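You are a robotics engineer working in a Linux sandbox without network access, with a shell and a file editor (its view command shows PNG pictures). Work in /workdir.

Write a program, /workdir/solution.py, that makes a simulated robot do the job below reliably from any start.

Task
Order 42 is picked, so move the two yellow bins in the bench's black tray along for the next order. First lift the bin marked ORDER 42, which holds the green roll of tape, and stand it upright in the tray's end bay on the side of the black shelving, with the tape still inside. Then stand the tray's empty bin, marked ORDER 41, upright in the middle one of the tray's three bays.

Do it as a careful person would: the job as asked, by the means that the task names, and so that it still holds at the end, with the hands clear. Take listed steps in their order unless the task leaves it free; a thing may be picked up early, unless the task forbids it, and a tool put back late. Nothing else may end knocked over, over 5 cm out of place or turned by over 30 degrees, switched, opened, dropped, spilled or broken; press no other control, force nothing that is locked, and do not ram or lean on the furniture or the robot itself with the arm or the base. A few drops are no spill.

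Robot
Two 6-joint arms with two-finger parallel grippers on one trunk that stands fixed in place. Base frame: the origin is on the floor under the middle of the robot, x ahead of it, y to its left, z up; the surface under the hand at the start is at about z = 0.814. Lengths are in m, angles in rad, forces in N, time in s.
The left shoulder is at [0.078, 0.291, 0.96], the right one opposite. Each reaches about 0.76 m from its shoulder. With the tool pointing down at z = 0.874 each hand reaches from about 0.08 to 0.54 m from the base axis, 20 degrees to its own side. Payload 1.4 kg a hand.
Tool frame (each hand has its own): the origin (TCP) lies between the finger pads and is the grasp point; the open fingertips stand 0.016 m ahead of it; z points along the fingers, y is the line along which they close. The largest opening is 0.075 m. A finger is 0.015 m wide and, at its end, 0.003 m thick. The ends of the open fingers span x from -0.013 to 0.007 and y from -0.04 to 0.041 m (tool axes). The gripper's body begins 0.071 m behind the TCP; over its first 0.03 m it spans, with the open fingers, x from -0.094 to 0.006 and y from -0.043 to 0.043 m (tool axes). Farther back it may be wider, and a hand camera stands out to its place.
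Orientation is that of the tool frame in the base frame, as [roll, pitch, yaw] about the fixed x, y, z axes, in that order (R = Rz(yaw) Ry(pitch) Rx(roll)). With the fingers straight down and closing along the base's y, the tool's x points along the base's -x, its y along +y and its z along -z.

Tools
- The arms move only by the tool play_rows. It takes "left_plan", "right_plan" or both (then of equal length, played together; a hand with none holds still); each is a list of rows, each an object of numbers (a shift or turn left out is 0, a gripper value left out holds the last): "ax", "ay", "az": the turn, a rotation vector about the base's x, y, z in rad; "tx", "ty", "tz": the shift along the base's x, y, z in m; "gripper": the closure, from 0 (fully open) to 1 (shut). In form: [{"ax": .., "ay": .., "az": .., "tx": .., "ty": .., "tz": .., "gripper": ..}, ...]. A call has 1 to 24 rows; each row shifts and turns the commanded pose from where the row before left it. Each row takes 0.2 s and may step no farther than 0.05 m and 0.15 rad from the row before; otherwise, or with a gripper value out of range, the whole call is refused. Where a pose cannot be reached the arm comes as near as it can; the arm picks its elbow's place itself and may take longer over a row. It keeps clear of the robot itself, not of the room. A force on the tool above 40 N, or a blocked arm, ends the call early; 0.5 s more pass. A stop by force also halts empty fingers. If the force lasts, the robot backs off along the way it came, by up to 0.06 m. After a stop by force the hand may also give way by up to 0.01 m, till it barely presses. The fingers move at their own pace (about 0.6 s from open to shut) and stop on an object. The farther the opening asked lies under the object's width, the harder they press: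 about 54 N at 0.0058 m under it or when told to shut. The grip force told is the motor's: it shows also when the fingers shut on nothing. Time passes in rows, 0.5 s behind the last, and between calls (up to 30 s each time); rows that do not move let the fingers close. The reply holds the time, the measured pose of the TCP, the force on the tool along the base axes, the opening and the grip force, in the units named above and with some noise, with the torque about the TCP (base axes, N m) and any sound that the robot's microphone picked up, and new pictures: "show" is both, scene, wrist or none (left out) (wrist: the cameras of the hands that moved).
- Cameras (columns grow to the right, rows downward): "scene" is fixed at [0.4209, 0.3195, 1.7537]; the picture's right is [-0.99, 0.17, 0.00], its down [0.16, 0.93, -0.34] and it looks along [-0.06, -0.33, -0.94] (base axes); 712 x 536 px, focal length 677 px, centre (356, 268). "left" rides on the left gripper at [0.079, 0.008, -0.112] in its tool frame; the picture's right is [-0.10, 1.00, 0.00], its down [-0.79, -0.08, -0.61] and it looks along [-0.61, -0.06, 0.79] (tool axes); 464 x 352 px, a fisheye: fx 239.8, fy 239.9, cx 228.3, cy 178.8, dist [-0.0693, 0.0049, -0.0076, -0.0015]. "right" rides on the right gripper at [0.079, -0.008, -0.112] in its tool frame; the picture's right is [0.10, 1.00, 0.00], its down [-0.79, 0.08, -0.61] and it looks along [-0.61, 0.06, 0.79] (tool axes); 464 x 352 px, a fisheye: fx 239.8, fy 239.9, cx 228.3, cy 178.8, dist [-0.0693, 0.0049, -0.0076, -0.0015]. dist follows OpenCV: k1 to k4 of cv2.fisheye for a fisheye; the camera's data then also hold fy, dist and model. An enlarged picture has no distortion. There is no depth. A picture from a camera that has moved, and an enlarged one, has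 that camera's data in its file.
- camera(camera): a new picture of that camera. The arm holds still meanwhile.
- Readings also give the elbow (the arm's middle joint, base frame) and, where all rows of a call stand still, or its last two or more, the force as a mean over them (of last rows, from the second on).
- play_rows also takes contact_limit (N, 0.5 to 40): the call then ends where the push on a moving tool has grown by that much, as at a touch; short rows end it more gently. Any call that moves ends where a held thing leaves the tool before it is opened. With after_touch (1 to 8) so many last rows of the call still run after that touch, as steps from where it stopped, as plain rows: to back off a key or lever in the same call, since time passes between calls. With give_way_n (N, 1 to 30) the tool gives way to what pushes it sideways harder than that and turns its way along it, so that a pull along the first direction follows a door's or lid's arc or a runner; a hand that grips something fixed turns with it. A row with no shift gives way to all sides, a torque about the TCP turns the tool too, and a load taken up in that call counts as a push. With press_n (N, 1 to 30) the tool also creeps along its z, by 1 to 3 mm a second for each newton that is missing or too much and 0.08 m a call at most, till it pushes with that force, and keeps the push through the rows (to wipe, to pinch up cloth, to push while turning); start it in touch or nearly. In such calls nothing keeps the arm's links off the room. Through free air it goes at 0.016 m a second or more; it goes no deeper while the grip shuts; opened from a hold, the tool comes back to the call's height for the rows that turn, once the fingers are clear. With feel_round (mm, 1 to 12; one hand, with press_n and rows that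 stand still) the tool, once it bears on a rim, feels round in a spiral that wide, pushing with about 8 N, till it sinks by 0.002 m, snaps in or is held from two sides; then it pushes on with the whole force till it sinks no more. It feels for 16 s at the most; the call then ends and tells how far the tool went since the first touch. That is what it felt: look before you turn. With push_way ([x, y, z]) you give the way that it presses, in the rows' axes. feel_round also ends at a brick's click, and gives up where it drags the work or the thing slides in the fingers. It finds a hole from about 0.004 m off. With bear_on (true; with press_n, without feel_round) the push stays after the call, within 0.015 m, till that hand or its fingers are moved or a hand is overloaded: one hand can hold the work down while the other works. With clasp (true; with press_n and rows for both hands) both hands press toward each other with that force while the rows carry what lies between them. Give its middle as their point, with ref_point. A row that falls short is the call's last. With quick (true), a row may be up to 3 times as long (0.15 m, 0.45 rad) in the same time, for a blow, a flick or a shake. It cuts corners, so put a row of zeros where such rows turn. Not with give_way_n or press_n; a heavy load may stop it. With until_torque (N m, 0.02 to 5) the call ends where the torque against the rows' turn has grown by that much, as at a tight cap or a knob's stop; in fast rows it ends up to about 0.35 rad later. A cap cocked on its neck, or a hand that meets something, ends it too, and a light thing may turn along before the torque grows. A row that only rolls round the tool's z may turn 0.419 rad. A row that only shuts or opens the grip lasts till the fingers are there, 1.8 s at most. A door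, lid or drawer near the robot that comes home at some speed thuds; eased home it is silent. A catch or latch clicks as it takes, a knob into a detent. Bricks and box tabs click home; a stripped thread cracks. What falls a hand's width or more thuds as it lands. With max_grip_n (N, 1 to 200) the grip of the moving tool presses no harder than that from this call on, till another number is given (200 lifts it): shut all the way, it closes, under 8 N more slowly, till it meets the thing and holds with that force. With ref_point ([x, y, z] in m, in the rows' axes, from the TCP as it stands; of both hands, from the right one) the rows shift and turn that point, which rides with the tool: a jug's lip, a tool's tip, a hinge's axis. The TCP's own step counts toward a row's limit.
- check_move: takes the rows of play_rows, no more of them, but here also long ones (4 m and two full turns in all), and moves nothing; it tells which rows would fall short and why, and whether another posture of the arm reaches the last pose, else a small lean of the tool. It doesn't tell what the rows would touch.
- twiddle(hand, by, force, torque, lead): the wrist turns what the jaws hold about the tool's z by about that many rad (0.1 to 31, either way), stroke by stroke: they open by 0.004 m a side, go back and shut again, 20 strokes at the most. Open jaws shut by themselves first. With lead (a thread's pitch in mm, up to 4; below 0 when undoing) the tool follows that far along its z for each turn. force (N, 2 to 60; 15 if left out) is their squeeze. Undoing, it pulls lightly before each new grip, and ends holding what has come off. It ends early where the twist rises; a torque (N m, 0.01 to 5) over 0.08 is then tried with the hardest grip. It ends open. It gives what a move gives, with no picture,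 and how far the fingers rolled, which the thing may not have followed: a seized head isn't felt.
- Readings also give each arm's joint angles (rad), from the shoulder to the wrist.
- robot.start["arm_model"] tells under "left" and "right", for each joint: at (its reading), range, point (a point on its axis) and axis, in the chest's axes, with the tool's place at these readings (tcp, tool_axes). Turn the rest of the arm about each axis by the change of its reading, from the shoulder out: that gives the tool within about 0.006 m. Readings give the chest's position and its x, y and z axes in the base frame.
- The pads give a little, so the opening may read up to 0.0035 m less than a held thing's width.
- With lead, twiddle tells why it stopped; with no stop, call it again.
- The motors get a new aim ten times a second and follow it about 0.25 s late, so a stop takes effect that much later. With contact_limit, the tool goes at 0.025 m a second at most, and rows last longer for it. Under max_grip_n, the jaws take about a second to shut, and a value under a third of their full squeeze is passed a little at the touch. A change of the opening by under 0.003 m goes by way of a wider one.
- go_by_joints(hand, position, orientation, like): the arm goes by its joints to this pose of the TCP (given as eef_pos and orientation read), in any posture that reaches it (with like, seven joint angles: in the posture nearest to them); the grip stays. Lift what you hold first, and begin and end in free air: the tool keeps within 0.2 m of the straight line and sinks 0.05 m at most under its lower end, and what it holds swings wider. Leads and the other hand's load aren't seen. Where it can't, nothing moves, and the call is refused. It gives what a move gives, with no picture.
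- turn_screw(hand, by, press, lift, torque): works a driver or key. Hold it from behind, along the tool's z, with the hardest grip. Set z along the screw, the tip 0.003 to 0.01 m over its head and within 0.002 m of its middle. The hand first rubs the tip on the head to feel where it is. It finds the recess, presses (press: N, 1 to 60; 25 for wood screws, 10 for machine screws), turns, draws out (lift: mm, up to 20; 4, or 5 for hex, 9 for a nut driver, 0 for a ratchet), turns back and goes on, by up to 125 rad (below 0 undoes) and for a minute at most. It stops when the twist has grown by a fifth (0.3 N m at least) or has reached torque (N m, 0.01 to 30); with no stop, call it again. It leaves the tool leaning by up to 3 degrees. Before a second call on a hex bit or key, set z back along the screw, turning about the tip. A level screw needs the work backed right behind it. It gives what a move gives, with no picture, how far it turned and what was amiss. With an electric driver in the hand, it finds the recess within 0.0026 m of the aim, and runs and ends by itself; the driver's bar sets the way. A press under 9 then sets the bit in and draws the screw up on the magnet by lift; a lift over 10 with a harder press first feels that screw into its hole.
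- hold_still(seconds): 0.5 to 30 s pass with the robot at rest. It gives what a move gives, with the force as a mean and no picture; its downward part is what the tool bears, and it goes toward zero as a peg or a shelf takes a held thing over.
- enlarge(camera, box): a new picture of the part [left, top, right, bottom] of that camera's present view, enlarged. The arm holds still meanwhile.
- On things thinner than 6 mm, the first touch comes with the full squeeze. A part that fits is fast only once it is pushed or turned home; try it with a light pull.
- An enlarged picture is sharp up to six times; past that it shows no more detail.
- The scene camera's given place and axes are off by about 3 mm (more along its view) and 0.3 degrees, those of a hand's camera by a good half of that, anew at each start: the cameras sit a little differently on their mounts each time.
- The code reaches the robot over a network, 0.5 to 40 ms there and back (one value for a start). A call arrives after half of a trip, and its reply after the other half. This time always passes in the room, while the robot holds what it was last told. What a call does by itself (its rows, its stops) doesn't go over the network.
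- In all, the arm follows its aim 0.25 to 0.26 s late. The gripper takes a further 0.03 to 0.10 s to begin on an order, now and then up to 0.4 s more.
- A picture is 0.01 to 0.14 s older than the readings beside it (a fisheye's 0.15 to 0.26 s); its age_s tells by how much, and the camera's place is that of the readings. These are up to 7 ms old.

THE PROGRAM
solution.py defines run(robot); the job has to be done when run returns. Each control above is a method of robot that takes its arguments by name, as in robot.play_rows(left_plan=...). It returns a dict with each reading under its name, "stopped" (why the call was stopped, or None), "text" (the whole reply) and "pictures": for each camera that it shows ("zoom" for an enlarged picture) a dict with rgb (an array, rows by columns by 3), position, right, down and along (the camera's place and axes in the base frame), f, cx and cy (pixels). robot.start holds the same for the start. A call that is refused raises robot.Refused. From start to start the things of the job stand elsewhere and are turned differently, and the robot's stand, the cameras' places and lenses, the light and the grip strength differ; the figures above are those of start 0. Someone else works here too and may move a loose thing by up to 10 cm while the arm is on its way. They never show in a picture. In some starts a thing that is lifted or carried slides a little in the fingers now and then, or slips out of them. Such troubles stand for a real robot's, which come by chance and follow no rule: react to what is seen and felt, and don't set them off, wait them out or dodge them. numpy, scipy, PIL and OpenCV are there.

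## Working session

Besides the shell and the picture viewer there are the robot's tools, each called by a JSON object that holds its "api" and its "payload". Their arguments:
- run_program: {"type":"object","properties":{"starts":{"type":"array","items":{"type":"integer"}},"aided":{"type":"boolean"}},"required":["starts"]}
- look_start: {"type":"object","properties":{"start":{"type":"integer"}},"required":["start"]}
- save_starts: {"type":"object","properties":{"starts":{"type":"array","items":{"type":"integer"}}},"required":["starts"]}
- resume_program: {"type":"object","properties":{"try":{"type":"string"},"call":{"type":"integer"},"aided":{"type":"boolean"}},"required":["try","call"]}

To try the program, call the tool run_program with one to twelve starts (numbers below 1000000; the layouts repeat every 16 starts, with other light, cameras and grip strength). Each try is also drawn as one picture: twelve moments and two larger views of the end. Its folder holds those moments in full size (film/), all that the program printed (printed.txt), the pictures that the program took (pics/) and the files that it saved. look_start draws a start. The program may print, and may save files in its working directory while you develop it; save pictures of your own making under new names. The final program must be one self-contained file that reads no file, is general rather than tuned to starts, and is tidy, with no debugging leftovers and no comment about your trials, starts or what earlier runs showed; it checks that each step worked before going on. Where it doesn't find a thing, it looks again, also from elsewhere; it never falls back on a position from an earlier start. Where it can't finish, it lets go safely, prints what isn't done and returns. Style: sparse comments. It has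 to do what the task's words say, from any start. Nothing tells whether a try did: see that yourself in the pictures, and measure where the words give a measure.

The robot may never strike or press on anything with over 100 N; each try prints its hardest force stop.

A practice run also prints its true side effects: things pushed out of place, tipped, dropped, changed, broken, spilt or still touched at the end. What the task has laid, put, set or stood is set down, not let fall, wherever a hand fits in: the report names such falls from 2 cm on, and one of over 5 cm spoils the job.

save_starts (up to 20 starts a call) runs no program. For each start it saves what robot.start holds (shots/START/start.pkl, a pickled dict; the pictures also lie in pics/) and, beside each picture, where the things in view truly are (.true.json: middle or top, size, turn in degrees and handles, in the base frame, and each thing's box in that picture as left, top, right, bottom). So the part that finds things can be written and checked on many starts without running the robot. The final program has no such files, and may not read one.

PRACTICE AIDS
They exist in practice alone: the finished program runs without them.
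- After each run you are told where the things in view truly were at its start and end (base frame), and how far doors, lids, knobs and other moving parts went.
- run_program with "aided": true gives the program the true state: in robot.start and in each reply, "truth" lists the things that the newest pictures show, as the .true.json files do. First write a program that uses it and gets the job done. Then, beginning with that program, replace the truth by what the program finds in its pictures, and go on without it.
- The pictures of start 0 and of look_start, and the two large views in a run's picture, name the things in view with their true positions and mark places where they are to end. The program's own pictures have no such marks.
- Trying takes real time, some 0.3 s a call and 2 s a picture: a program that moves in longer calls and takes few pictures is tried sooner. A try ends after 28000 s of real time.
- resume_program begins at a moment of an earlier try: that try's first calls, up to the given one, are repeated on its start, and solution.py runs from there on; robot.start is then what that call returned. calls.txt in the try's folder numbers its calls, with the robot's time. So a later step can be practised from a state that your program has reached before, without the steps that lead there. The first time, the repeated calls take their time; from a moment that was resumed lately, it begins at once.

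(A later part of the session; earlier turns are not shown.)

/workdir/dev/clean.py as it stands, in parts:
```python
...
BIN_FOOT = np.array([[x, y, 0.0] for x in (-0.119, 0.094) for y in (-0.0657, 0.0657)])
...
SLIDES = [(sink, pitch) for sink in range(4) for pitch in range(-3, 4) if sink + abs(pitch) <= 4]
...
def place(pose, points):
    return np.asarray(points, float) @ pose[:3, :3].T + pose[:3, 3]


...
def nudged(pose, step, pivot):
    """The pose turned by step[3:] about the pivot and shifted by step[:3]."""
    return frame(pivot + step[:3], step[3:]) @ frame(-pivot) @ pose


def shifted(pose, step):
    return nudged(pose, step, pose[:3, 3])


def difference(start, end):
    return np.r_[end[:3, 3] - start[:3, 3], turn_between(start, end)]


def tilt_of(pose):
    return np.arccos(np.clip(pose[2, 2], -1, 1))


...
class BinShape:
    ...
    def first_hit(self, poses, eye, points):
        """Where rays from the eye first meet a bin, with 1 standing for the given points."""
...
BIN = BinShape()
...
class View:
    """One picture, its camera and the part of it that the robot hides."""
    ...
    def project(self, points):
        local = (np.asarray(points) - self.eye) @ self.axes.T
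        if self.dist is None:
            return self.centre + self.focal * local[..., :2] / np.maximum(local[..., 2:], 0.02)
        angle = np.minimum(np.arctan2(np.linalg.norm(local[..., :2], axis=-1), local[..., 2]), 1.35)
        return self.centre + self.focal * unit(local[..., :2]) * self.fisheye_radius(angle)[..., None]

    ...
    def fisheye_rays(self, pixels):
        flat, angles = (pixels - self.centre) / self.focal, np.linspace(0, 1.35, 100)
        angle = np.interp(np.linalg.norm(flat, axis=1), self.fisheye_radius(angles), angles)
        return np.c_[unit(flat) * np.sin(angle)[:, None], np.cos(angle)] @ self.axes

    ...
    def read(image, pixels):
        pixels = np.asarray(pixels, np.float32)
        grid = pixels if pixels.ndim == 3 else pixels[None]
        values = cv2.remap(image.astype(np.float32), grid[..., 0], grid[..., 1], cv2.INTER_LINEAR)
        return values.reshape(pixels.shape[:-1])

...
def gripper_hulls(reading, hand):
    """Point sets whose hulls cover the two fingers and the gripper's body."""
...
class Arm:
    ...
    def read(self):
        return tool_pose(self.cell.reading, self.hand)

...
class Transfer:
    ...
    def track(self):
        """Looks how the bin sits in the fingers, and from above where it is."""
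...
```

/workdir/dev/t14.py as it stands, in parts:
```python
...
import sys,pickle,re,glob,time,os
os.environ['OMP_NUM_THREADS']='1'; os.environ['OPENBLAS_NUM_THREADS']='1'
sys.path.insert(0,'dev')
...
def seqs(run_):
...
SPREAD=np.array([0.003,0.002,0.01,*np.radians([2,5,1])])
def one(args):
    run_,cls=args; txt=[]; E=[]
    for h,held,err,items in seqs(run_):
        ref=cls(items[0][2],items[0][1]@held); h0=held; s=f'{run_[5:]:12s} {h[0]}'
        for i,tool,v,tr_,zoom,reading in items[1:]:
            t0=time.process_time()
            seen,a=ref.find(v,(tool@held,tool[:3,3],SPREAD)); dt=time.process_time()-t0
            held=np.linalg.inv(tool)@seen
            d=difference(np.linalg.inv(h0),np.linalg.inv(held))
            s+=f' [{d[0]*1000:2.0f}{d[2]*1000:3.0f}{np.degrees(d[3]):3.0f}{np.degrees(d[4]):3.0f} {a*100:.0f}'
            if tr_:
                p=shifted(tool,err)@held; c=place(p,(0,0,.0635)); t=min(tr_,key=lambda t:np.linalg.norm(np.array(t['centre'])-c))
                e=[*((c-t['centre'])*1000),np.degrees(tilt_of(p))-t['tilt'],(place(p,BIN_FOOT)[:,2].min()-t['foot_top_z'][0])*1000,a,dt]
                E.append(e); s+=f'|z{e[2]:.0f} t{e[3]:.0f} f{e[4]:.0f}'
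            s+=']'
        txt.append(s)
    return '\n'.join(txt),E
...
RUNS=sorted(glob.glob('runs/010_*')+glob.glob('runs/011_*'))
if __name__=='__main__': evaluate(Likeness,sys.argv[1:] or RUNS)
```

View /tmp/a.png

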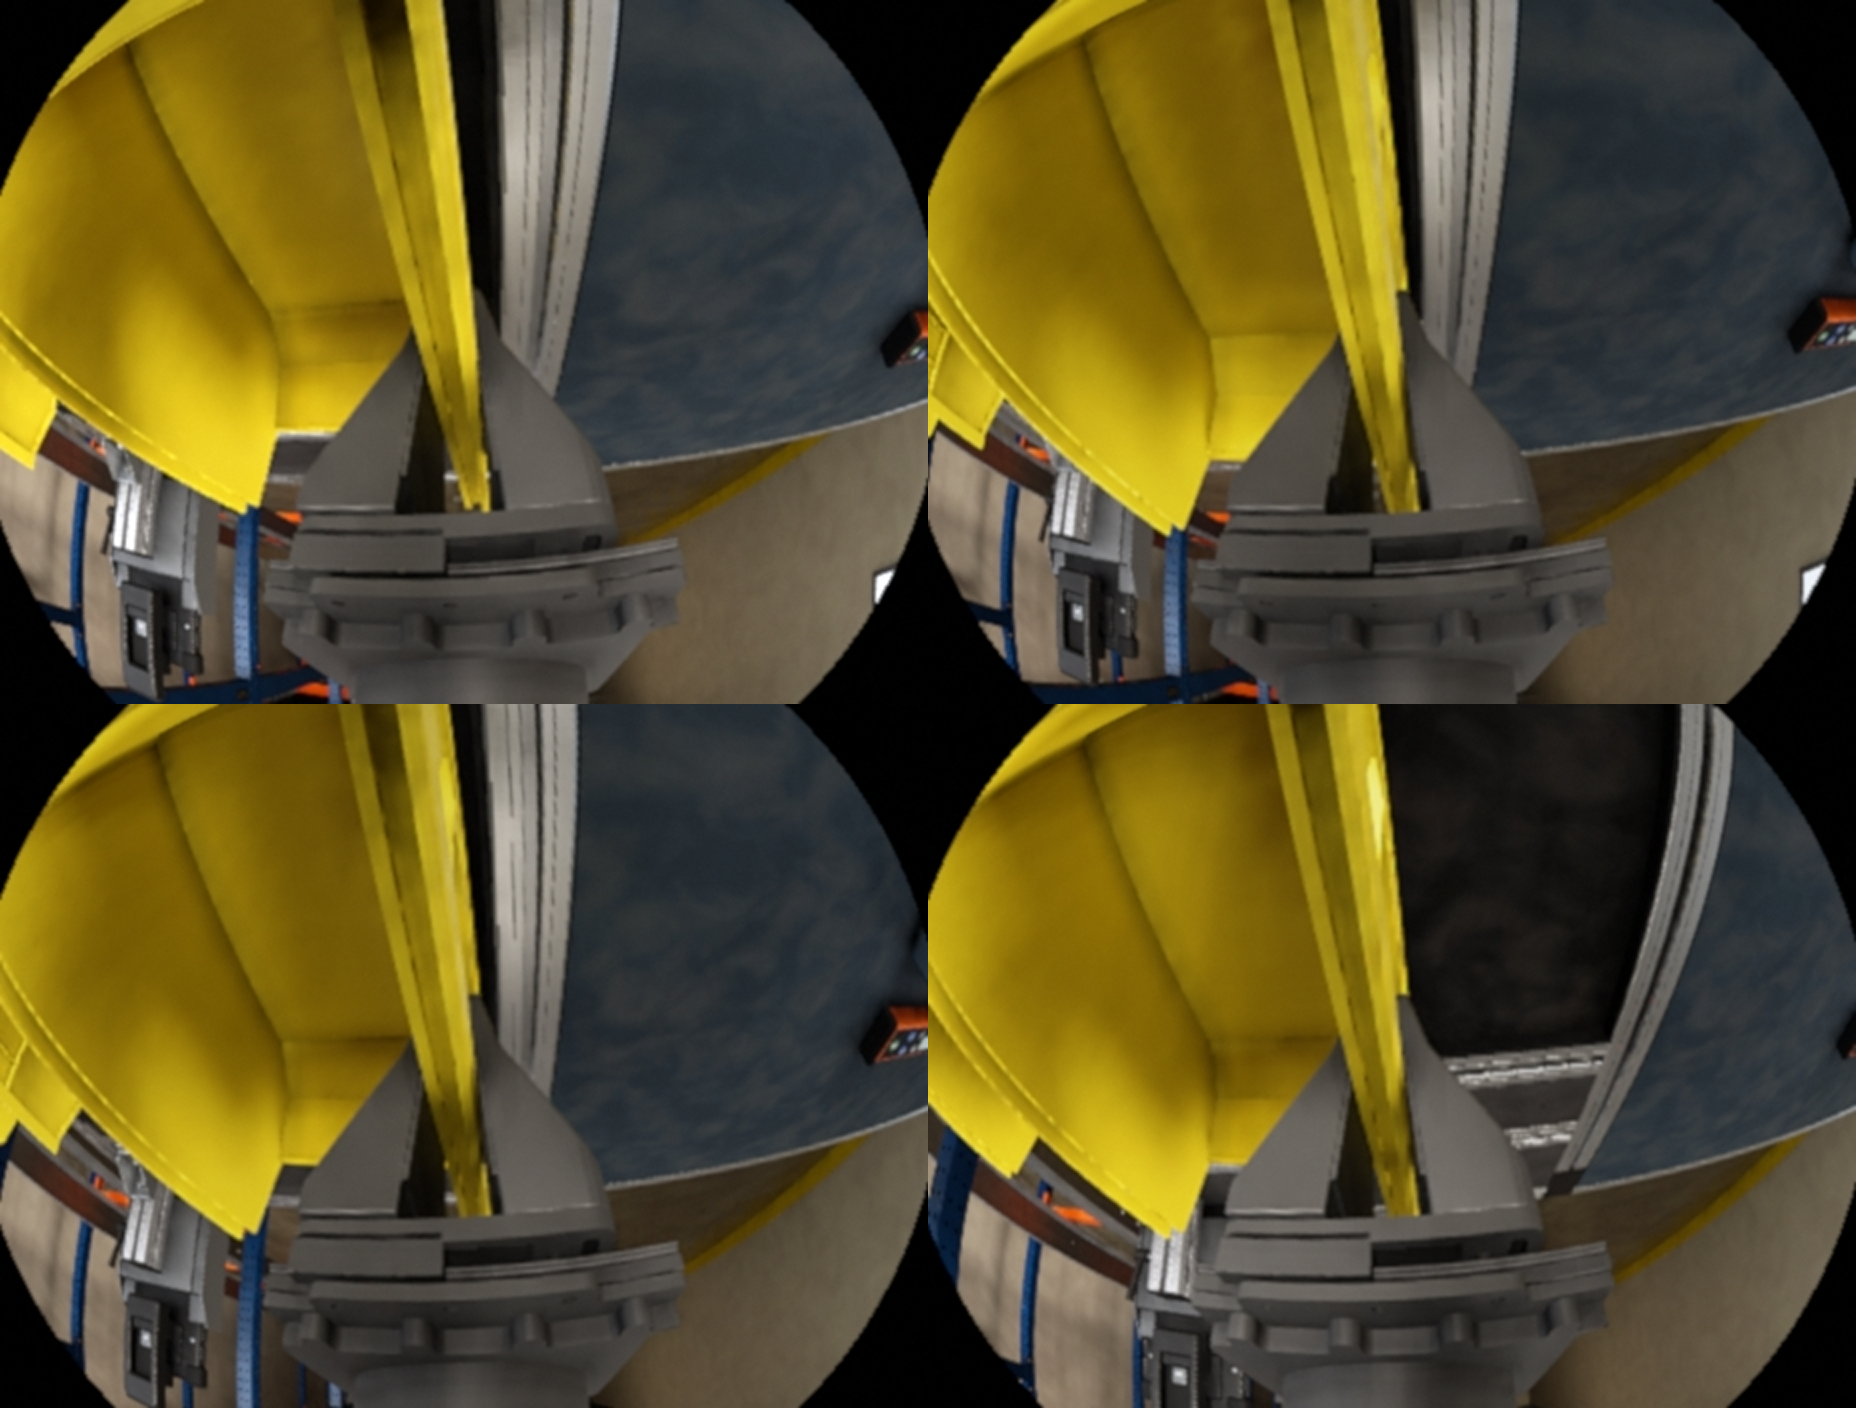

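```bash
cd /workdir && cat > dev/t24.py <<'EOF'
import sys,pickle,re,glob,time,os
os.environ['OMP_NUM_THREADS']='1'; os.environ['OPENBLAS_NUM_THREADS']='1'
sys.path.insert(0,'dev')
from t14 import *
def load(run_):
    L=pickle.load(open(run_+'/log.pkl','rb')); out=[]
    for h,held,err,items in seqs(run_):
        its=[(i,tool,L[i][2]['pictures'][h],gripper_hulls(rd,h),tr) for i,tool,v,tr,zoom,rd in items]
        if len(its)>1: out.append((run_[5:],h,held,err,its))
    return out
if __name__=='__main__':
    runs=[r for p in ('010','011','012','018','019','021')+tuple(sys.argv[1:]) for r in sorted(glob.glob(f'runs/{p}_*'))]
    D=[s for r in runs for s in load(r)]
    pickle.dump(D,open('/tmp/track.pkl','wb')); print(len(D),sum(len(s[4])-1 for s in D))
EOF
python3 dev/t24.py
cat > dev/t25.py <<'EOF'
import sys,pickle,re,glob,time,os
os.environ['OMP_NUM_THREADS']='1'; os.environ['OPENBLAS_NUM_THREADS']='1'
sys.path.insert(0,'dev')
from t14 import *
D=pickle.load(open('/tmp/track.pkl','rb'))
BASE=dict(power=1,near=0.0,radius=0.95,blurs=(3,1.5),thr=0.6,dil=5,pen=0.01,gain=100,iters=6,rolls=(0,),lost=False,floor=0.02,seed=0,refl=False,rscale=0.5)
def view_of(pic,hulls,P):
    v=View(pic,hulls)
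    if P['radius']!=0.95:
        v.free[:]=1; rows,columns=np.indices(v.free.shape)
        v.free[np.hypot(columns-v.centre[0],rows-v.centre[1])>P['radius']*v.focal[0]]=0
        for hull in hulls: cv2.fillConvexPoly(v.free,cv2.convexHull(np.rint(v.project(hull)).astype(np.int32)),0)
    return v
def reliefs(self,P):
    def smooth(image, blur): return cv2.GaussianBlur(image, (0, 0), blur)
    for blur in P['blurs']:
        fine, coarse = (smooth(self.paint * self.free, b) / np.maximum(smooth(self.free, b), 1e-3) for b in (blur, 2.5 * blur))
        yield (fine - coarse) / np.sqrt(smooth((fine - coarse) ** 2, 4 * blur) + P['floor'] ** 2)
class Lk:
    def __init__(self, view, pose, P):
        self.P=P
        off_tape = cv2.erode(1 - view.green.astype(np.uint8), np.ones((31, 31)))
        usable = (view.free * off_tape)[::2, ::2] > 0
        rays = view.fisheye_rays(2.0 * np.argwhere(usable)[:, ::-1])
        depth = np.full(usable.shape, np.inf, np.float32)
        depth[usable] = BIN.first_hit([pose], view.eye, view.eye + rays)
        depth = cv2.erode(depth, np.ones((3, 3)))[usable]
        R = list(reliefs(view,P))
        keep = (depth < 1) & (cv2.dilate(np.abs(R[-1]), np.ones((P['dil'],)*2))[::2, ::2][usable] > P['thr'])
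        pts = place(np.linalg.inv(pose), view.eye + rays * np.minimum(depth,1)[:, None])
        side=np.sign(place(np.linalg.inv(pose),view.eye)[1]); self.side=side
        nearwall=(side*pts[:,1]>0.058)
        if P['near']>0:
            m=np.zeros(usable.shape,np.uint8); m[usable]=nearwall&(depth<1)
            nearwall=cv2.dilate(m,np.ones((7,7)))[usable]>0
        w=np.minimum(depth,1)**P['power']*np.where(nearwall,1-P['near'],1)
        keep&=w>0
        self.points = pts[keep]
        self.values = [relief[::2, ::2][usable][keep] for relief in R]
        self.weights = w[keep] / w[keep].sum()
    def find(self, view, prior):
        P=self.P
        guess, pivot, spread = prior
        levels = [(relief, np.gradient(relief), values) for relief, values in zip(reliefs(view,P), self.values)]
        def pixels(step): return view.project(place(nudged(guess, step * spread, pivot), self.points))
        best = (0.0, guess)
        for roll in P['rolls']:
          for sink, pitch in P.get('slides',SLIDES):
            step = np.array([0, 0, -sink, roll, pitch, 0], float)
            at = pixels(step)
            flow = np.stack([(pixels(step + 1e-3 * e) - at) / 1e-3 for e in np.eye(6)], -1)
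            for relief, (down, right), values in levels:
                for _ in range(P['iters']):
                    miss = view.read(relief, at) - values
                    slope = view.read(right, at) * flow[:, 0].T + view.read(down, at) * flow[:, 1].T
                    weights = self.weights * (view.read(view.free, at) > 0.9)
                    weighted = P['gain'] * slope * weights / np.hypot(1, miss / P['rscale'])
                    step -= P.get('over',1)*np.linalg.solve(weighted @ slope.T + np.eye(6), weighted @ miss + step)
                    at = pixels(step)
            if weights.sum() > 0.4:
                (a, both), (_, b) = np.cov(view.read(relief, at), values, aweights=weights)
                agreement = both / np.sqrt(a * b + 1e-9) - P['pen'] * step @ step - P['lost']*(1-weights.sum())
                if agreement > best[0]: best = (agreement, nudged(guess, step * spread, pivot))
        return best[1], best[0]
def one(args):
    k,P=args; name,h,held,err,its=D[k]; E=[]
    true_held=held
    if P['seed']:
        rg=np.random.default_rng(1000*P['seed']+k); tp=its[0][1]
        held=np.linalg.inv(tp)@nudged(tp@held,rg.normal(size=6)*np.r_[[0.0015]*3,np.radians([0.7]*3)],tp[:3,3])
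    ref=P.get('cls',Lk)(view_of(*its[0][2:4],P),its[0][1]@held,P); h0=held; s=f'{name:14s} {h[0]}'
    for i,tool,pic,hulls,tr_ in its[1:]:
        t0=time.process_time()
        seen,a=ref.find(view_of(pic,hulls,P),(tool@held,tool[:3,3],P.get('spread',SPREAD))); dt=time.process_time()-t0
        held=np.linalg.inv(tool)@seen
        d=difference(np.linalg.inv(h0),np.linalg.inv(held))
        s+=f' [{d[2]*1000:3.0f}{np.degrees(d[3]):3.0f}{np.degrees(d[4]):3.0f} {a*100:.0f}'
        if tr_:
            p=shifted(tool,err)@held@np.linalg.inv(h0)@true_held; c=place(p,(0,0,.0635)); t=min(tr_,key=lambda t:np.linalg.norm(np.array(t['centre'])-c))
            e=[(c-t['centre'])[2]*1000,np.degrees(tilt_of(p))-t['tilt'],(place(p,BIN_FOOT)[:,2].min()-t['foot_top_z'][0])*1000,a,dt]
            E.append(e); s+=f'|z{e[0]:.0f} f{e[2]:.0f}'
        s+=']'
    return s,E
def evaluate(label,show=False,**kw):
    P={**BASE,**kw}
    with Pool(2) as p: R=p.map(one,[(k,P) for k in range(len(D))],1)
    bad=[r for r in R if r[1] and (np.abs(np.array(r[1])[:,0]).max()>7 or np.abs(np.array(r[1])[:,2]).max()>10)]
    if show: print('\n'.join(r[0][:250] for r in bad))
    E=np.array([e for r in R for e in r[1]])
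    print(f'{label:28s} n{len(E)} badseq {len(bad)} bad {(np.abs(E[:,0])>7).sum()} rms',np.sqrt((E[:,:3]**2).mean(0)).round(2),'max',np.abs(E[:,:3]).max(0).round(0),'A',E[:,3].min().round(2),np.percentile(E[:,3],[5,50]).round(2),'t',E[:,4].mean().round(2),flush=True)
if __name__=='__main__':
    evaluate('base',True)
    evaluate('near .7',True,near=0.7)
    evaluate('near 1',True,near=1.0)
    evaluate('radius',radius=0.97)
    evaluate('lost',lost=0.5)
    evaluate('rolls',rolls=(-1,0,1))
EOF
time python3 dev/t25.py
```

```text
81 405
011_start18    l [  0 -3 -0 85|z1 f1] [  0 -3 -0 87|z1 f1] [ -0 -3 -0 81|z1 f0] [ -0 -3 -0 82|z0 f1] [ 14 -4 -2 67|z11 f11] [ 26 -2  0 77|z2 f3]
011_start21    r [  2  0 -0 81|z1 f3] [  2  0 -0 81|z-0 f-1] [ 13 -1  2 79|z-8 f-14] [ 14 -2  2 81|z-10 f-17]
019_start2400  l [  1 -2  0 50|z-1 f1] [  0 -2 -0 54|z0 f2] [ -9 -4 -2 60|z7 f3] [ -2 -3  0 61|z2 f3] [ -2 -3  0 61|z2 f3]
019_start2413  l [ 15  1  7 64|z-12 f-5] [ 16  2  8 70|z-13 f-9] [ 17  2  8 69|z-14 f-10] [ 18  2  8 66|z-14 f-9] [ 19  2  8 67|z-14 f-11] [ 18  2  8 67|z-14 f-10] [ 18  2  8 67|z-14 f-10] [ 18  2  8 68|z-14 f-9] [ 18  2  8 69|z-14 f-8]
021_start3201  r [  2  0  0 75|z-4 f0] [  3  1  0 76|z-5 f-2] [  2  1  0 76|z-5 f-4] [ 13 -1  2 71|z-13 f-16] [ 14 -1  2 72|z-13 f-19] [ 15 -2  1 74|z-15 f-13]
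base                         n403 badseq 5 bad 16 rms [3.02 1.2  3.45] max [15.  4. 19.] A 0.44 [0.6 0.8] t 0.24
011_start18    l [  0 -3 -0 91|z1 f1] [  0 -3  0 92|z0 f1] [ -0 -3 -0 87|z1 f1] [ -0 -3  0 90|z0 f1] [ 15 -4 -2 74|z11 f12] [ 26 -2  0 83|z2 f3]
018_start1615  r [ -3  2  0 66|z4 f5] [ -5  3 -0 74|z5 f6] [ -8  3 -1 79|z7 f6] [ -9  4 -1 74|z7 f7] [ -6  3  3 63|z2 f3] [ -9  4  3 66|z4 f3] [-12  4  2 64|z6 f3]
019_start2413  l [ 15  1  7 65|z-12 f-5] [ 16  1  8 73|z-12 f-9] [ 16  2  9 71|z-13 f-9] [ 16  2  9 69|z-13 f-8] [ 17  2  8 70|z-13 f-8] [ 17  2  8 70|z-13 f-8] [ 17  2  8 69|z-13 f-8] [ 17  2  8 71|z-13 f-6] [ 17  2  8 71|z-13 f-6]
near .7                      n403 badseq 3 bad 11 rms [2.57 1.1  2.75] max [13.  5. 12.] A 0.49 [0.65 0.84] t 0.24
011_start18    l [  0 -2 -0 94|z1 f1] [  0 -2  0 95|z0 f2] [  0 -2 -0 91|z1 f1] [  0 -3 -0 94|z0 f1] [ 15 -4 -2 77|z11 f12] [ 26 -1  0 87|z2 f3]
018_start1615  r [ -3  2  0 65|z4 f5] [ -6  3 -0 74|z6 f6] [ -7  3 -1 80|z6 f6] [ -9  3 -1 77|z8 f7] [ -4  2  3 63|z1 f3] [ -8  3  3 66|z4 f4] [-12  4  2 66|z6 f3]
019_start2413  l [ 15  1  7 66|z-12 f-4] [ 15  1  9 75|z-12 f-9] [ 14  1  9 75|z-12 f-10] [ 14  0 10 74|z-12 f-10] [ 14  0 10 74|z-12 f-10] [ 14  0 10 74|z-12 f-10] [ 14 -0 10 74|z-12 f-10] [ 14 -0 10 75|z-12 f-9] [ 14 -0  9 76|z-12 f-9]
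near 1                       n403 badseq 3 bad 11 rms [2.49 0.99 2.83] max [12.  4. 12.] A 0.52 [0.69 0.86] t 0.17
radius                       n403 badseq 5 bad 15 rms [2.88 1.13 3.21] max [15.  4. 17.] A 0.43 [0.6  0.81] t 0.24
lost                         n403 badseq 4 bad 15 rms [2.99 1.2  3.43] max [15.  4. 19.] A 0.43 [0.6 0.8] t 0.23
rolls                        n403 badseq 4 bad 15 rms [2.96 1.14 3.34] max [15.  4. 19.] A 0.46 [0.6  0.81] t 0.69
real	6m23.689s
user	12m25.023s
sys	0m9.332s
```

```bash
cd /workdir && cat > dev/t26.py <<'EOF'
import sys
sys.path.insert(0,'dev')
from t25 import *
from scipy.optimize import minimize
P={**BASE,'near':1.0,'radius':0.97}
name,h,held,err,its=[d for d in D if d[0]==sys.argv[1] and d[1][0]==sys.argv[2]][-1]
v0=view_of(*its[0][2:4],P); ref=Lk(v0,its[0][1]@held,P)
i,tool,pic,hulls,tr=its[int(sys.argv[3])]; v=view_of(pic,hulls,P); R=list(reliefs(v,P))
guess=tool@held; pivot=tool[:3,3]
def agree(step,lv):
    at=v.project(place(nudged(guess,step*SPREAD,pivot),ref.points)); w=ref.weights*(v.read(v.free,at)>0.9)
    (a,b_),(_,b)=np.cov(v.read(R[lv],at),ref.values[lv],aweights=w); return b_/np.sqrt(a*b)
poses=[]
for sink in np.arange(-0.8,2.1,0.3):
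    best=None
    for roll in (-1.5,0,1.5):
      for pitch in (0,1,2):
        x=np.array([0,0,roll,pitch,0.])
        for lv in (0,1):
            f=lambda x:-agree(np.r_[x[:2],-sink,x[2:]],lv)+0.01*(x[0]**2+x[1]**2+x[4]**2)
            r=minimize(f,x,method='BFGS',options=dict(eps=0.02,maxiter=15)); x=r.x
        if best is None or r.fun<best.fun: best=r
    print(f'sink {sink*10:.0f} A {-best.fun:.2f}',(best.x*np.array([3,2,2,5,1])).round(1)); poses.append((-best.fun,sink,np.r_[best.x[:2],-sink,best.x[2:]]))
ims=[]
p0=v0.project(place(its[0][1]@held,ref.points))
def base(rel): return cv2.cvtColor(cv2.resize(np.clip(128+50*rel,0,255).astype(np.uint8),None,fx=2,fy=2),cv2.COLOR_GRAY2BGR)
def dots(im,p):
    for q,val in zip(p,ref.values[1]):
        if abs(val)>0.8: cv2.circle(im,tuple(int(x) for x in 2*q+.5),1,(0,0,255) if val>0 else (255,0,0),-1)
    return im
a=max([p for p in poses if p[1]<0.6],key=lambda p:p[0]); b=max([p for p in poses if p[1]>0.9],key=lambda p:p[0])
cv2.imwrite('/tmp/a.png',np.vstack([np.hstack([base(list(reliefs(v0,P))[1]),base(R[1])]),np.hstack([dots(base(R[1]),v.project(place(nudged(guess,s[2]*SPREAD,pivot),ref.points))) for s in (a,b)])]))
EOF
python3 dev/t26.py 019_start2413 l 2 || python3 dev/t26.py 019_start2413 l 2
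```

```text
sink -8 A 0.61 [-0.1 -6.2  6.5 -8.   0.2]
sink -5 A 0.73 [-0.3 -4.3  5.  -8.   0.4]
sink -2 A 0.78 [ 0.4 -2.3  3.4 -7.8  0.2]
sink 1 A 0.75 [ 0.6 -0.8  2.  -7.5  0.4]
sink 4 A 0.66 [ 1.4 -0.   1.  -6.9  0.2]
sink 7 A 0.61 [ 0.9 -1.6  1.3 -8.5  0.7]
sink 10 A 0.69 [ 0.8 -2.5  1.1 -9.5  1. ]
sink 13 A 0.74 [ 1.  -1.3 -0.1 -9.4  1. ]
sink 16 A 0.74 [ 1.3 -0.2 -1.3 -8.8  0.9]
sink 19 A 0.71 [ 1.4  0.5 -2.3 -8.7  0.9]
```

View /tmp/a.png

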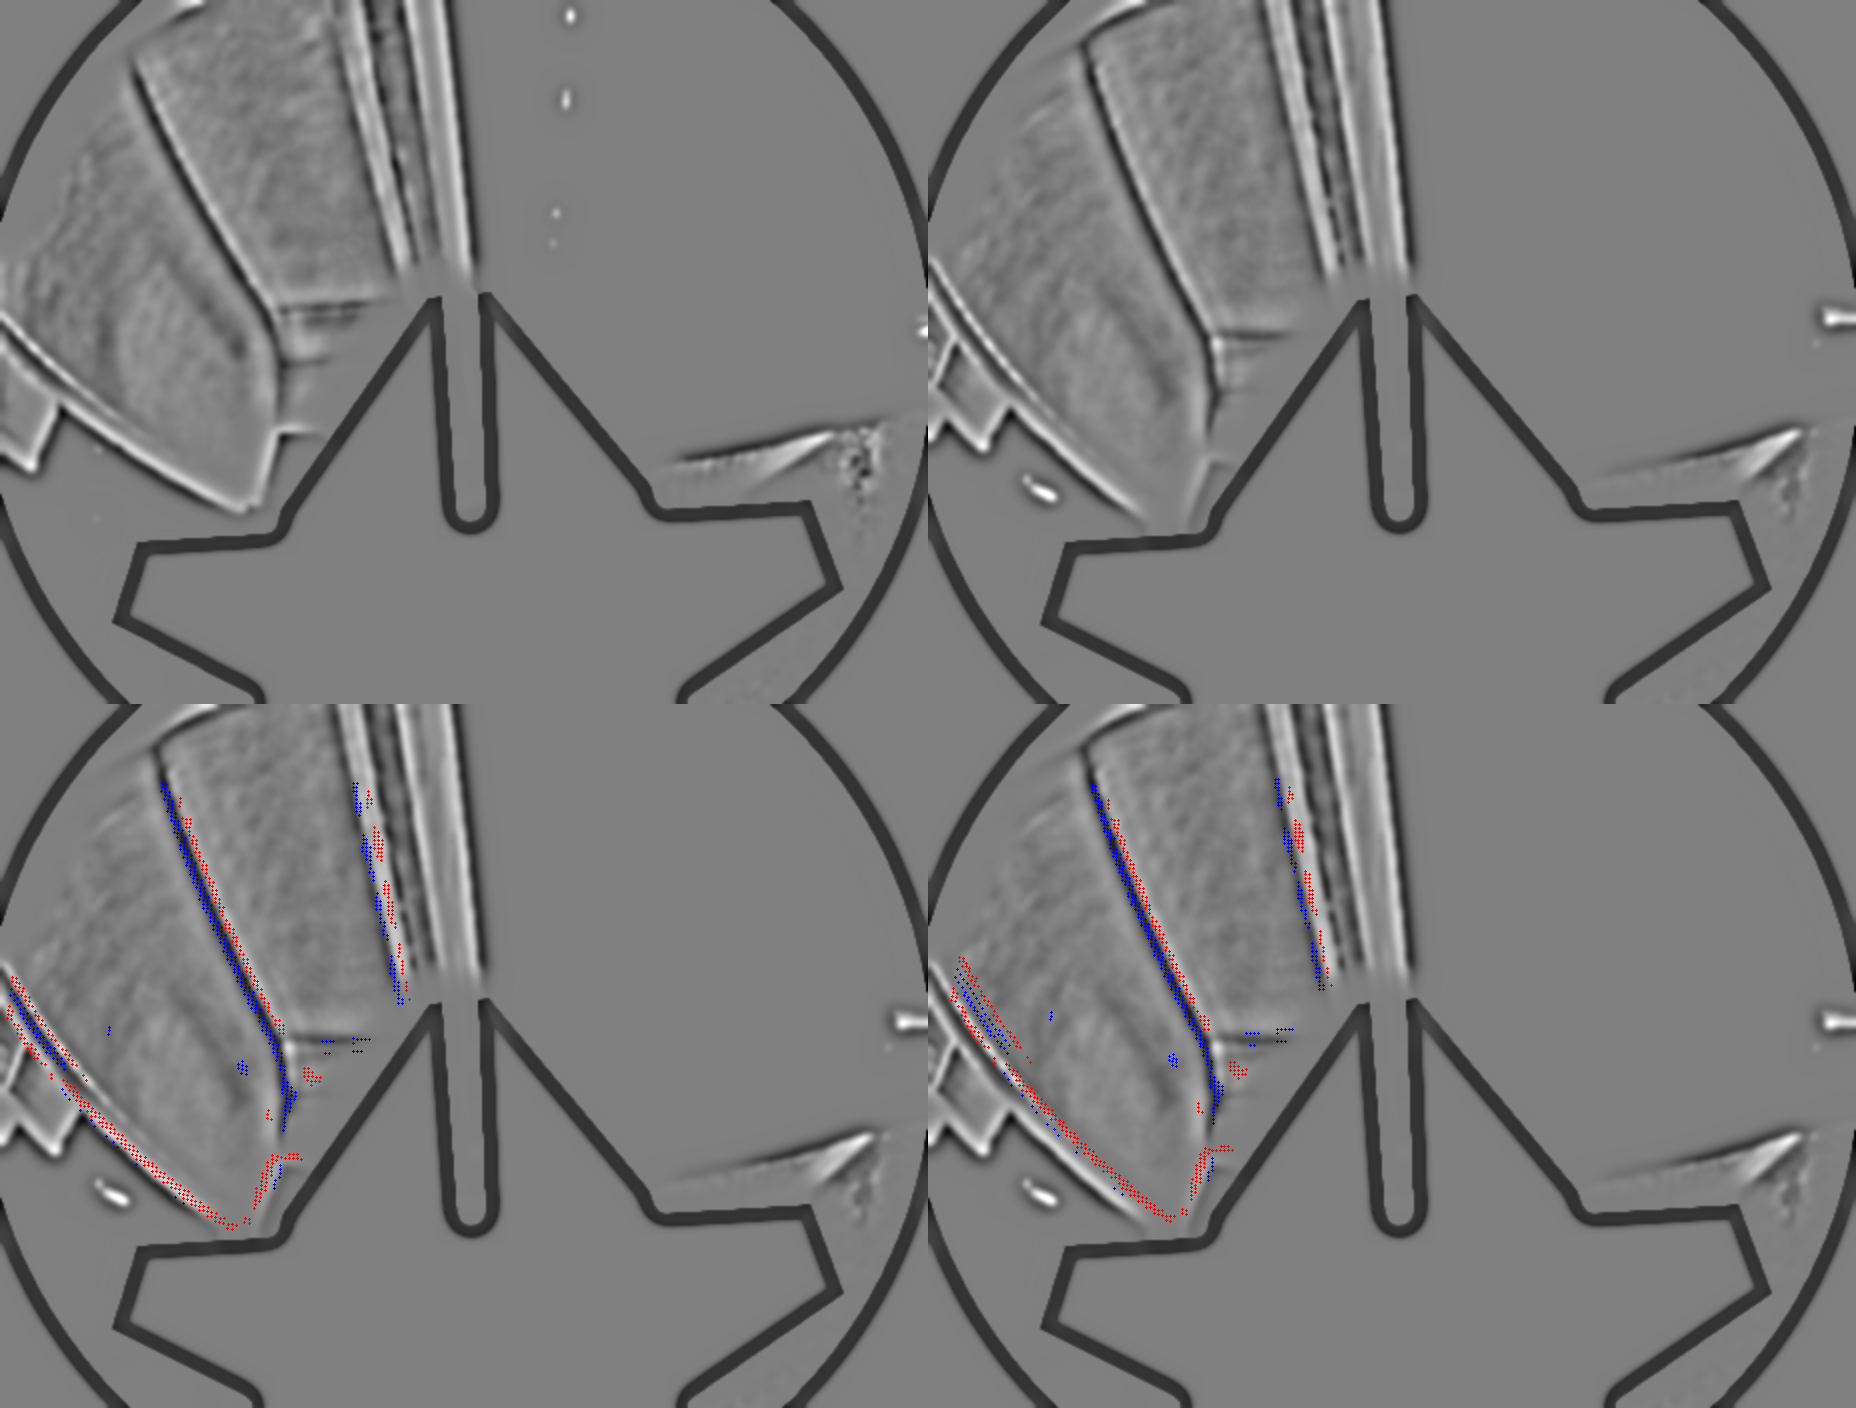

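```bash
cd /workdir && python3 - <<'EOF'
s=open('dev/t25.py').read()
s=s.replace("        yield (fine - coarse) / np.sqrt(smooth((fine - coarse) ** 2, 4 * blur) + P['floor'] ** 2)","        d=(fine-coarse)*(self.free if P.get('fix',True) else 1)\n        yield d / np.sqrt(smooth(d ** 2, 4 * blur) + P['floor'] ** 2)")
s=s[:s.index("if __name__")]
open('dev/t25.py','w').write(s)
EOF
python3 dev/t26.py 019_start2413 l 2
cat > /tmp/e.py <<'EOF'
import sys; sys.path.insert(0,'dev')
from t25 import *
evaluate('fix',True)
evaluate('fix near .7',True,near=0.7)
evaluate('fix near 1',True,near=1.0)
evaluate('fix near .7 radius lost',True,near=0.7,radius=0.97,lost=0.3)
EOF
time python3 /tmp/e.py
```

```text
sink -8 A 0.57 [-0.8 -4.5  5.8 -7.5  0.2]
sink -5 A 0.71 [-0.6 -3.3  4.7 -8.   0.5]
sink -2 A 0.78 [-0.8 -1.6  3.1 -8.   0.5]
sink 1 A 0.76 [-0.3 -0.2  1.8 -7.9  0.4]
sink 4 A 0.68 [-0.4  0.1  1.  -8.5  0.6]
sink 7 A 0.65 [-0.9 -1.3  1.1 -9.6  1.1]
sink 10 A 0.70 [ -0.8  -1.8   0.8 -10.4   1.2]
sink 13 A 0.73 [ -0.2  -1.2  -0.2 -10.    1.2]
sink 16 A 0.72 [-0.5  0.  -1.4 -9.1  1. ]
sink 19 A 0.68 [ 0.8  0.6 -2.3 -8.9  0.9]
011_start18    l [  0 -3 -0 83|z1 f1] [  0 -3 -0 85|z0 f1] [ -0 -3 -0 80|z1 f0] [ -0 -3 -0 79|z0 f1] [ 15 -4 -2 62|z10 f11] [ 26 -1  0 73|z2 f3]
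019_start2413  l [ 15  1  7 58|z-12 f-4] [ 16  2  9 68|z-12 f-10] [ 17  2  9 67|z-13 f-10] [ 17  2  9 65|z-13 f-9] [ 17  2  9 66|z-13 f-9] [ 17  2  9 65|z-13 f-9] [ 17  2  9 65|z-12 f-8] [ 18  2  8 66|z-14 f-8] [ 17  2  8 66|z-13 f-8]
fix                          n403 badseq 2 bad 10 rms [2.54 1.08 2.78] max [14.  4. 11.] A 0.46 [0.59 0.79] t 0.3
011_start18    l [  0 -3 -0 89|z1 f1] [  0 -3  0 90|z0 f1] [ -0 -3 -0 86|z1 f1] [ -0 -3  0 87|z0 f1] [ 15 -4 -2 72|z11 f12] [ 26 -1  0 83|z2 f3]
019_start2413  l [  0 -1  7 62|z-0 f6] [  0 -1  8 71|z-0 f3] [  0 -2  8 67|z-1 f1] [  1 -1  8 63|z-2 f1] [  0 -2  8 65|z-0 f0] [  1 -2  7 63|z-0 f0] [ 12  0  8 62|z-10 f-6] [ 15  1  9 69|z-12 f-6] [ 16  1  9 69|z-12 f-6]
fix near .7                  n403 badseq 2 bad 4 rms [1.87 1.01 2.52] max [12.  4. 12.] A 0.5 [0.66 0.83] t 0.3
011_start18    l [  1 -2 -0 93|z1 f1] [  1 -2 -0 94|z0 f2] [  1 -2 -0 90|z1 f0] [  1 -2 -0 92|z0 f-0] [ 15 -3 -2 78|z11 f12] [ 27 -1  0 87|z3 f3]
019_start2413  l [  0 -2  7 65|z-0 f6] [ -1 -2  8 78|z-0 f2] [ -1 -3  8 75|z-1 f0] [ -1 -3  8 71|z-1 f-0] [ -2 -3  8 74|z-0 f-0] [ -1 -3  8 71|z-0 f-0] [ 11 -1 10 70|z-10 f-11] [ 13 -1 10 75|z-12 f-11] [ 13 -1 10 75|z-12 f-10]
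fix near 1                   n403 badseq 2 bad 4 rms [1.85 0.96 2.62] max [12.  3. 12.] A 0.54 [0.69 0.87] t 0.21
011_start18    l [  0 -3 -0 88|z1 f1] [  0 -3  0 89|z0 f1] [ -0 -3 -0 85|z1 f1] [ -0 -3  0 87|z0 f1] [ 15 -4 -2 70|z11 f11] [ 26 -2  0 81|z2 f3]
018_start1615  r [ -1  2  0 68|z2 f4] [ -0  2  0 73|z2 f2] [ -1  2  0 78|z1 f2] [  5  2  1 72|z-3 f-6] [  2  2  5 64|z-4 f-6] [  6  1  5 62|z-9 f-12] [  8  1  5 64|z-10 f-14]
019_start2413  l [ 14  1  7 59|z-11 f-5] [ 15  1  9 69|z-12 f-10] [ 15  1 10 68|z-12 f-11] [ 15  1 10 66|z-12 f-10] [ 15  1 10 67|z-12 f-9] [ 16  1  9 67|z-12 f-9] [ 16  1  9 66|z-12 f-8] [ 16  1  9 68|z-12 f-8] [ 16  1  9 68|z-12 f-8]
fix near .7 radius lost      n403 badseq 3 bad 12 rms [2.49 1.04 2.92] max [12.  4. 14.] A 0.48 [0.66 0.83] t 0.31
real	3m58.482s
user	7m39.423s
sys	0m8.164s
```

View /tmp/a.png

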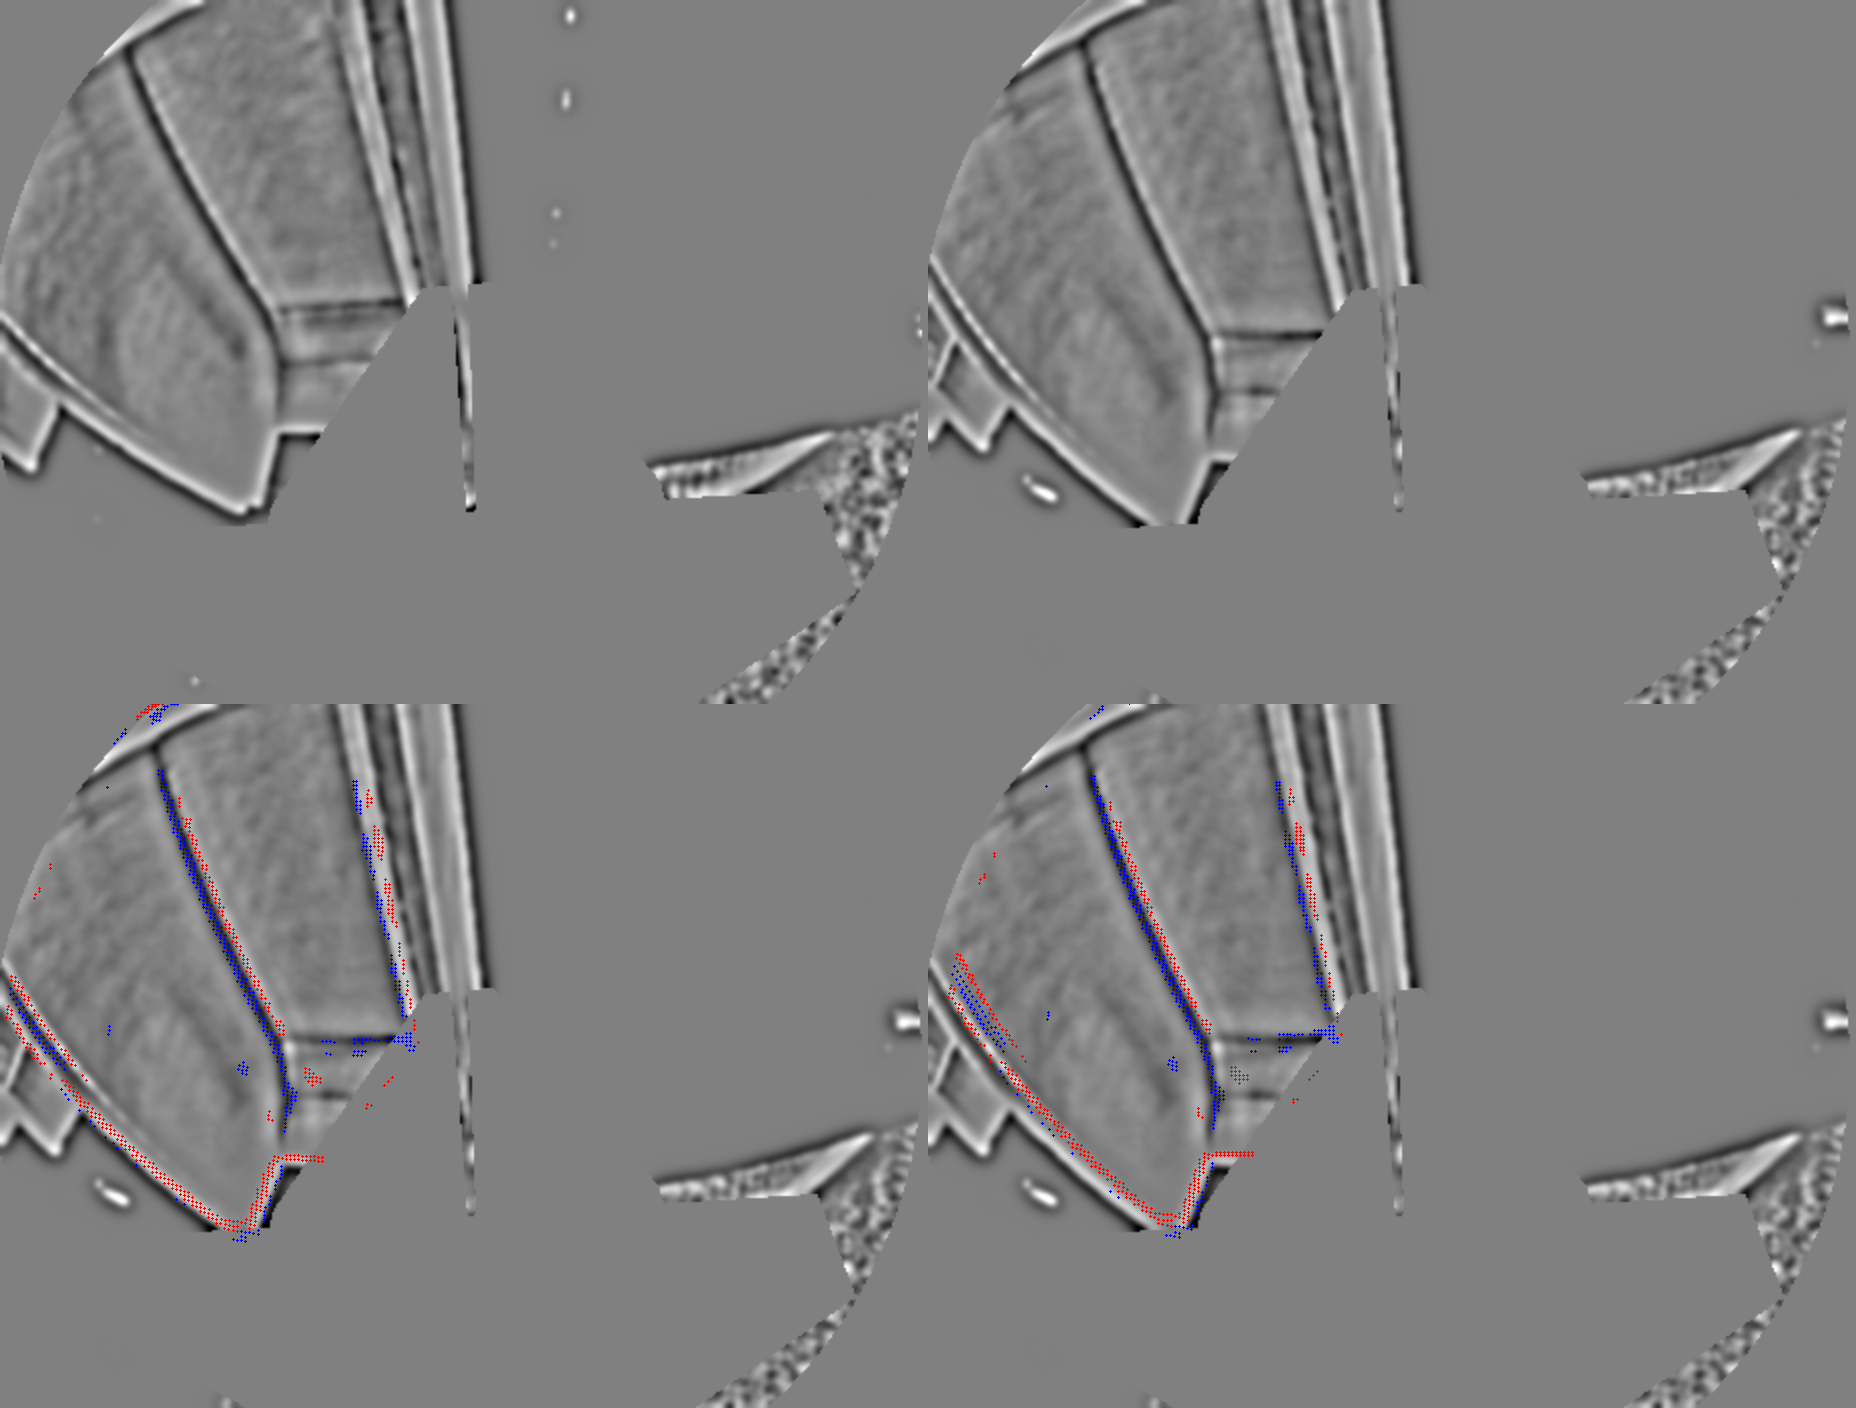

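```bash
cd /workdir && sed -i "s/(tool@held,tool\[:3,3\],P.get('spread',SPREAD))/(tool@held,place(tool,(0,0,-P.get('piv',0))),P.get('spread',SPREAD))/" dev/t25.py && cat > /tmp/e.py <<'EOF'
import sys; sys.path.insert(0,'dev')
from t25 import *
evaluate('near .7 piv',True,near=0.7,piv=0.02)
evaluate('near .7 piv over',True,near=0.7,piv=0.02,over=1.6)
evaluate('near .7 piv over pen',True,near=0.7,piv=0.02,over=1.6,pen=0.02)
evaluate('near .7 piv over dil9',True,near=0.7,piv=0.02,over=1.6,dil=11)
evaluate('near .7 piv over blurs',True,near=0.7,piv=0.02,over=1.6,blurs=(4,2,1))
evaluate('near .7 piv over power0',True,near=0.8,piv=0.02,over=1.6,power=0)
EOF
time python3 /tmp/e.py
```

```text
011_start18    l [  0 -3 -0 89|z1 f1] [  0 -3  0 90|z0 f1] [ -0 -3 -0 86|z1 f1] [ -0 -3  0 87|z0 f1] [ 15 -4 -2 72|z11 f12] [ 26 -1  0 82|z2 f3]
near .7 piv                  n403 badseq 1 bad 1 rms [1.59 0.98 2.51] max [11.  4. 12.] A 0.53 [0.65 0.83] t 0.29
011_start18    l [  0 -3 -0 89|z1 f1] [  0 -3  0 90|z0 f1] [ -0 -3 -0 86|z1 f1] [ -0 -3  0 87|z0 f1] [ 15 -4 -2 72|z11 f12] [ 26 -1  0 82|z2 f3]
019_start2413  l [  1 -1  7 61|z-0 f7] [ -0 -2  7 72|z-0 f4] [ -0 -2  7 68|z-1 f-0] [  0 -2  7 64|z-1 f0] [ -0 -2  7 66|z-1 f-1] [ -0 -2  7 64|z-0 f-0] [ 13  0  9 62|z-10 f-6] [ 15  1  8 68|z-12 f-6] [ 16  1  8 69|z-13 f-6]
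near .7 piv over             n403 badseq 2 bad 4 rms [1.87 1.02 2.53] max [13.  4. 12.] A 0.57 [0.66 0.83] t 0.28
011_start18    l [  0 -3 -0 88|z1 f1] [  0 -3  0 90|z0 f1] [ -0 -3 -0 86|z1 f1] [ -0 -3  0 87|z0 f1] [ 15 -4 -2 69|z11 f12] [ 26 -2  0 79|z2 f3]
near .7 piv over pen         n403 badseq 1 bad 1 rms [1.58 0.97 2.47] max [11.  4. 12.] A 0.4 [0.64 0.83] t 0.32
018_start1615  r [ -0  2  0 65|z2 f3] [ -1  2  0 70|z2 f2] [ -1  2  0 74|z2 f2] [  5  2  1 70|z-4 f-7] [  3  2  5 63|z-5 f-6] [  6  1  5 62|z-8 f-11] [  6  1  5 63|z-9 f-12]
near .7 piv over dil9        n403 badseq 1 bad 2 rms [1.63 0.99 2.57] max [ 9.  3. 12.] A 0.54 [0.63 0.81] t 0.4
011_start18    l [  0 -3 -0 90|z1 f1] [ -0 -3 -0 91|z1 f1] [ -0 -3 -0 88|z1 f1] [ -0 -3  0 89|z0 f1] [ 15 -4 -2 63|z11 f12] [ 26 -1  0 83|z2 f3]
011_start28    l [  0 -1 -0 83|z1 f2] [  0 -2 -0 86|z0 f-1] [  0 -2 -0 85|z-0 f-0] [  0 -2 -0 85|z-0 f-0] [ 16 -3 -3 59|z9 f2] [ 27 -1 -1 81|z1 f4] [ 27 -1 -1 83|z1 f3]
near .7 piv over blurs       n403 badseq 2 bad 2 rms [1.64 0.95 2.48] max [11.  4. 12.] A 0.53 [0.66 0.83] t 0.36
011_start18    l [  0 -3 -0 87|z1 f1] [  0 -3  0 87|z0 f1] [ -0 -3 -0 81|z1 f1] [ -0 -3  0 82|z0 f1] [ 14 -4 -2 67|z11 f12] [ 26 -2  1 79|z2 f3]
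near .7 piv over power0      n403 badseq 1 bad 1 rms [1.59 1.01 2.52] max [11.  4. 12.] A 0.45 [0.65 0.82] t 0.31
real	6m56.712s
user	13m22.673s
sys	0m11.675s
```

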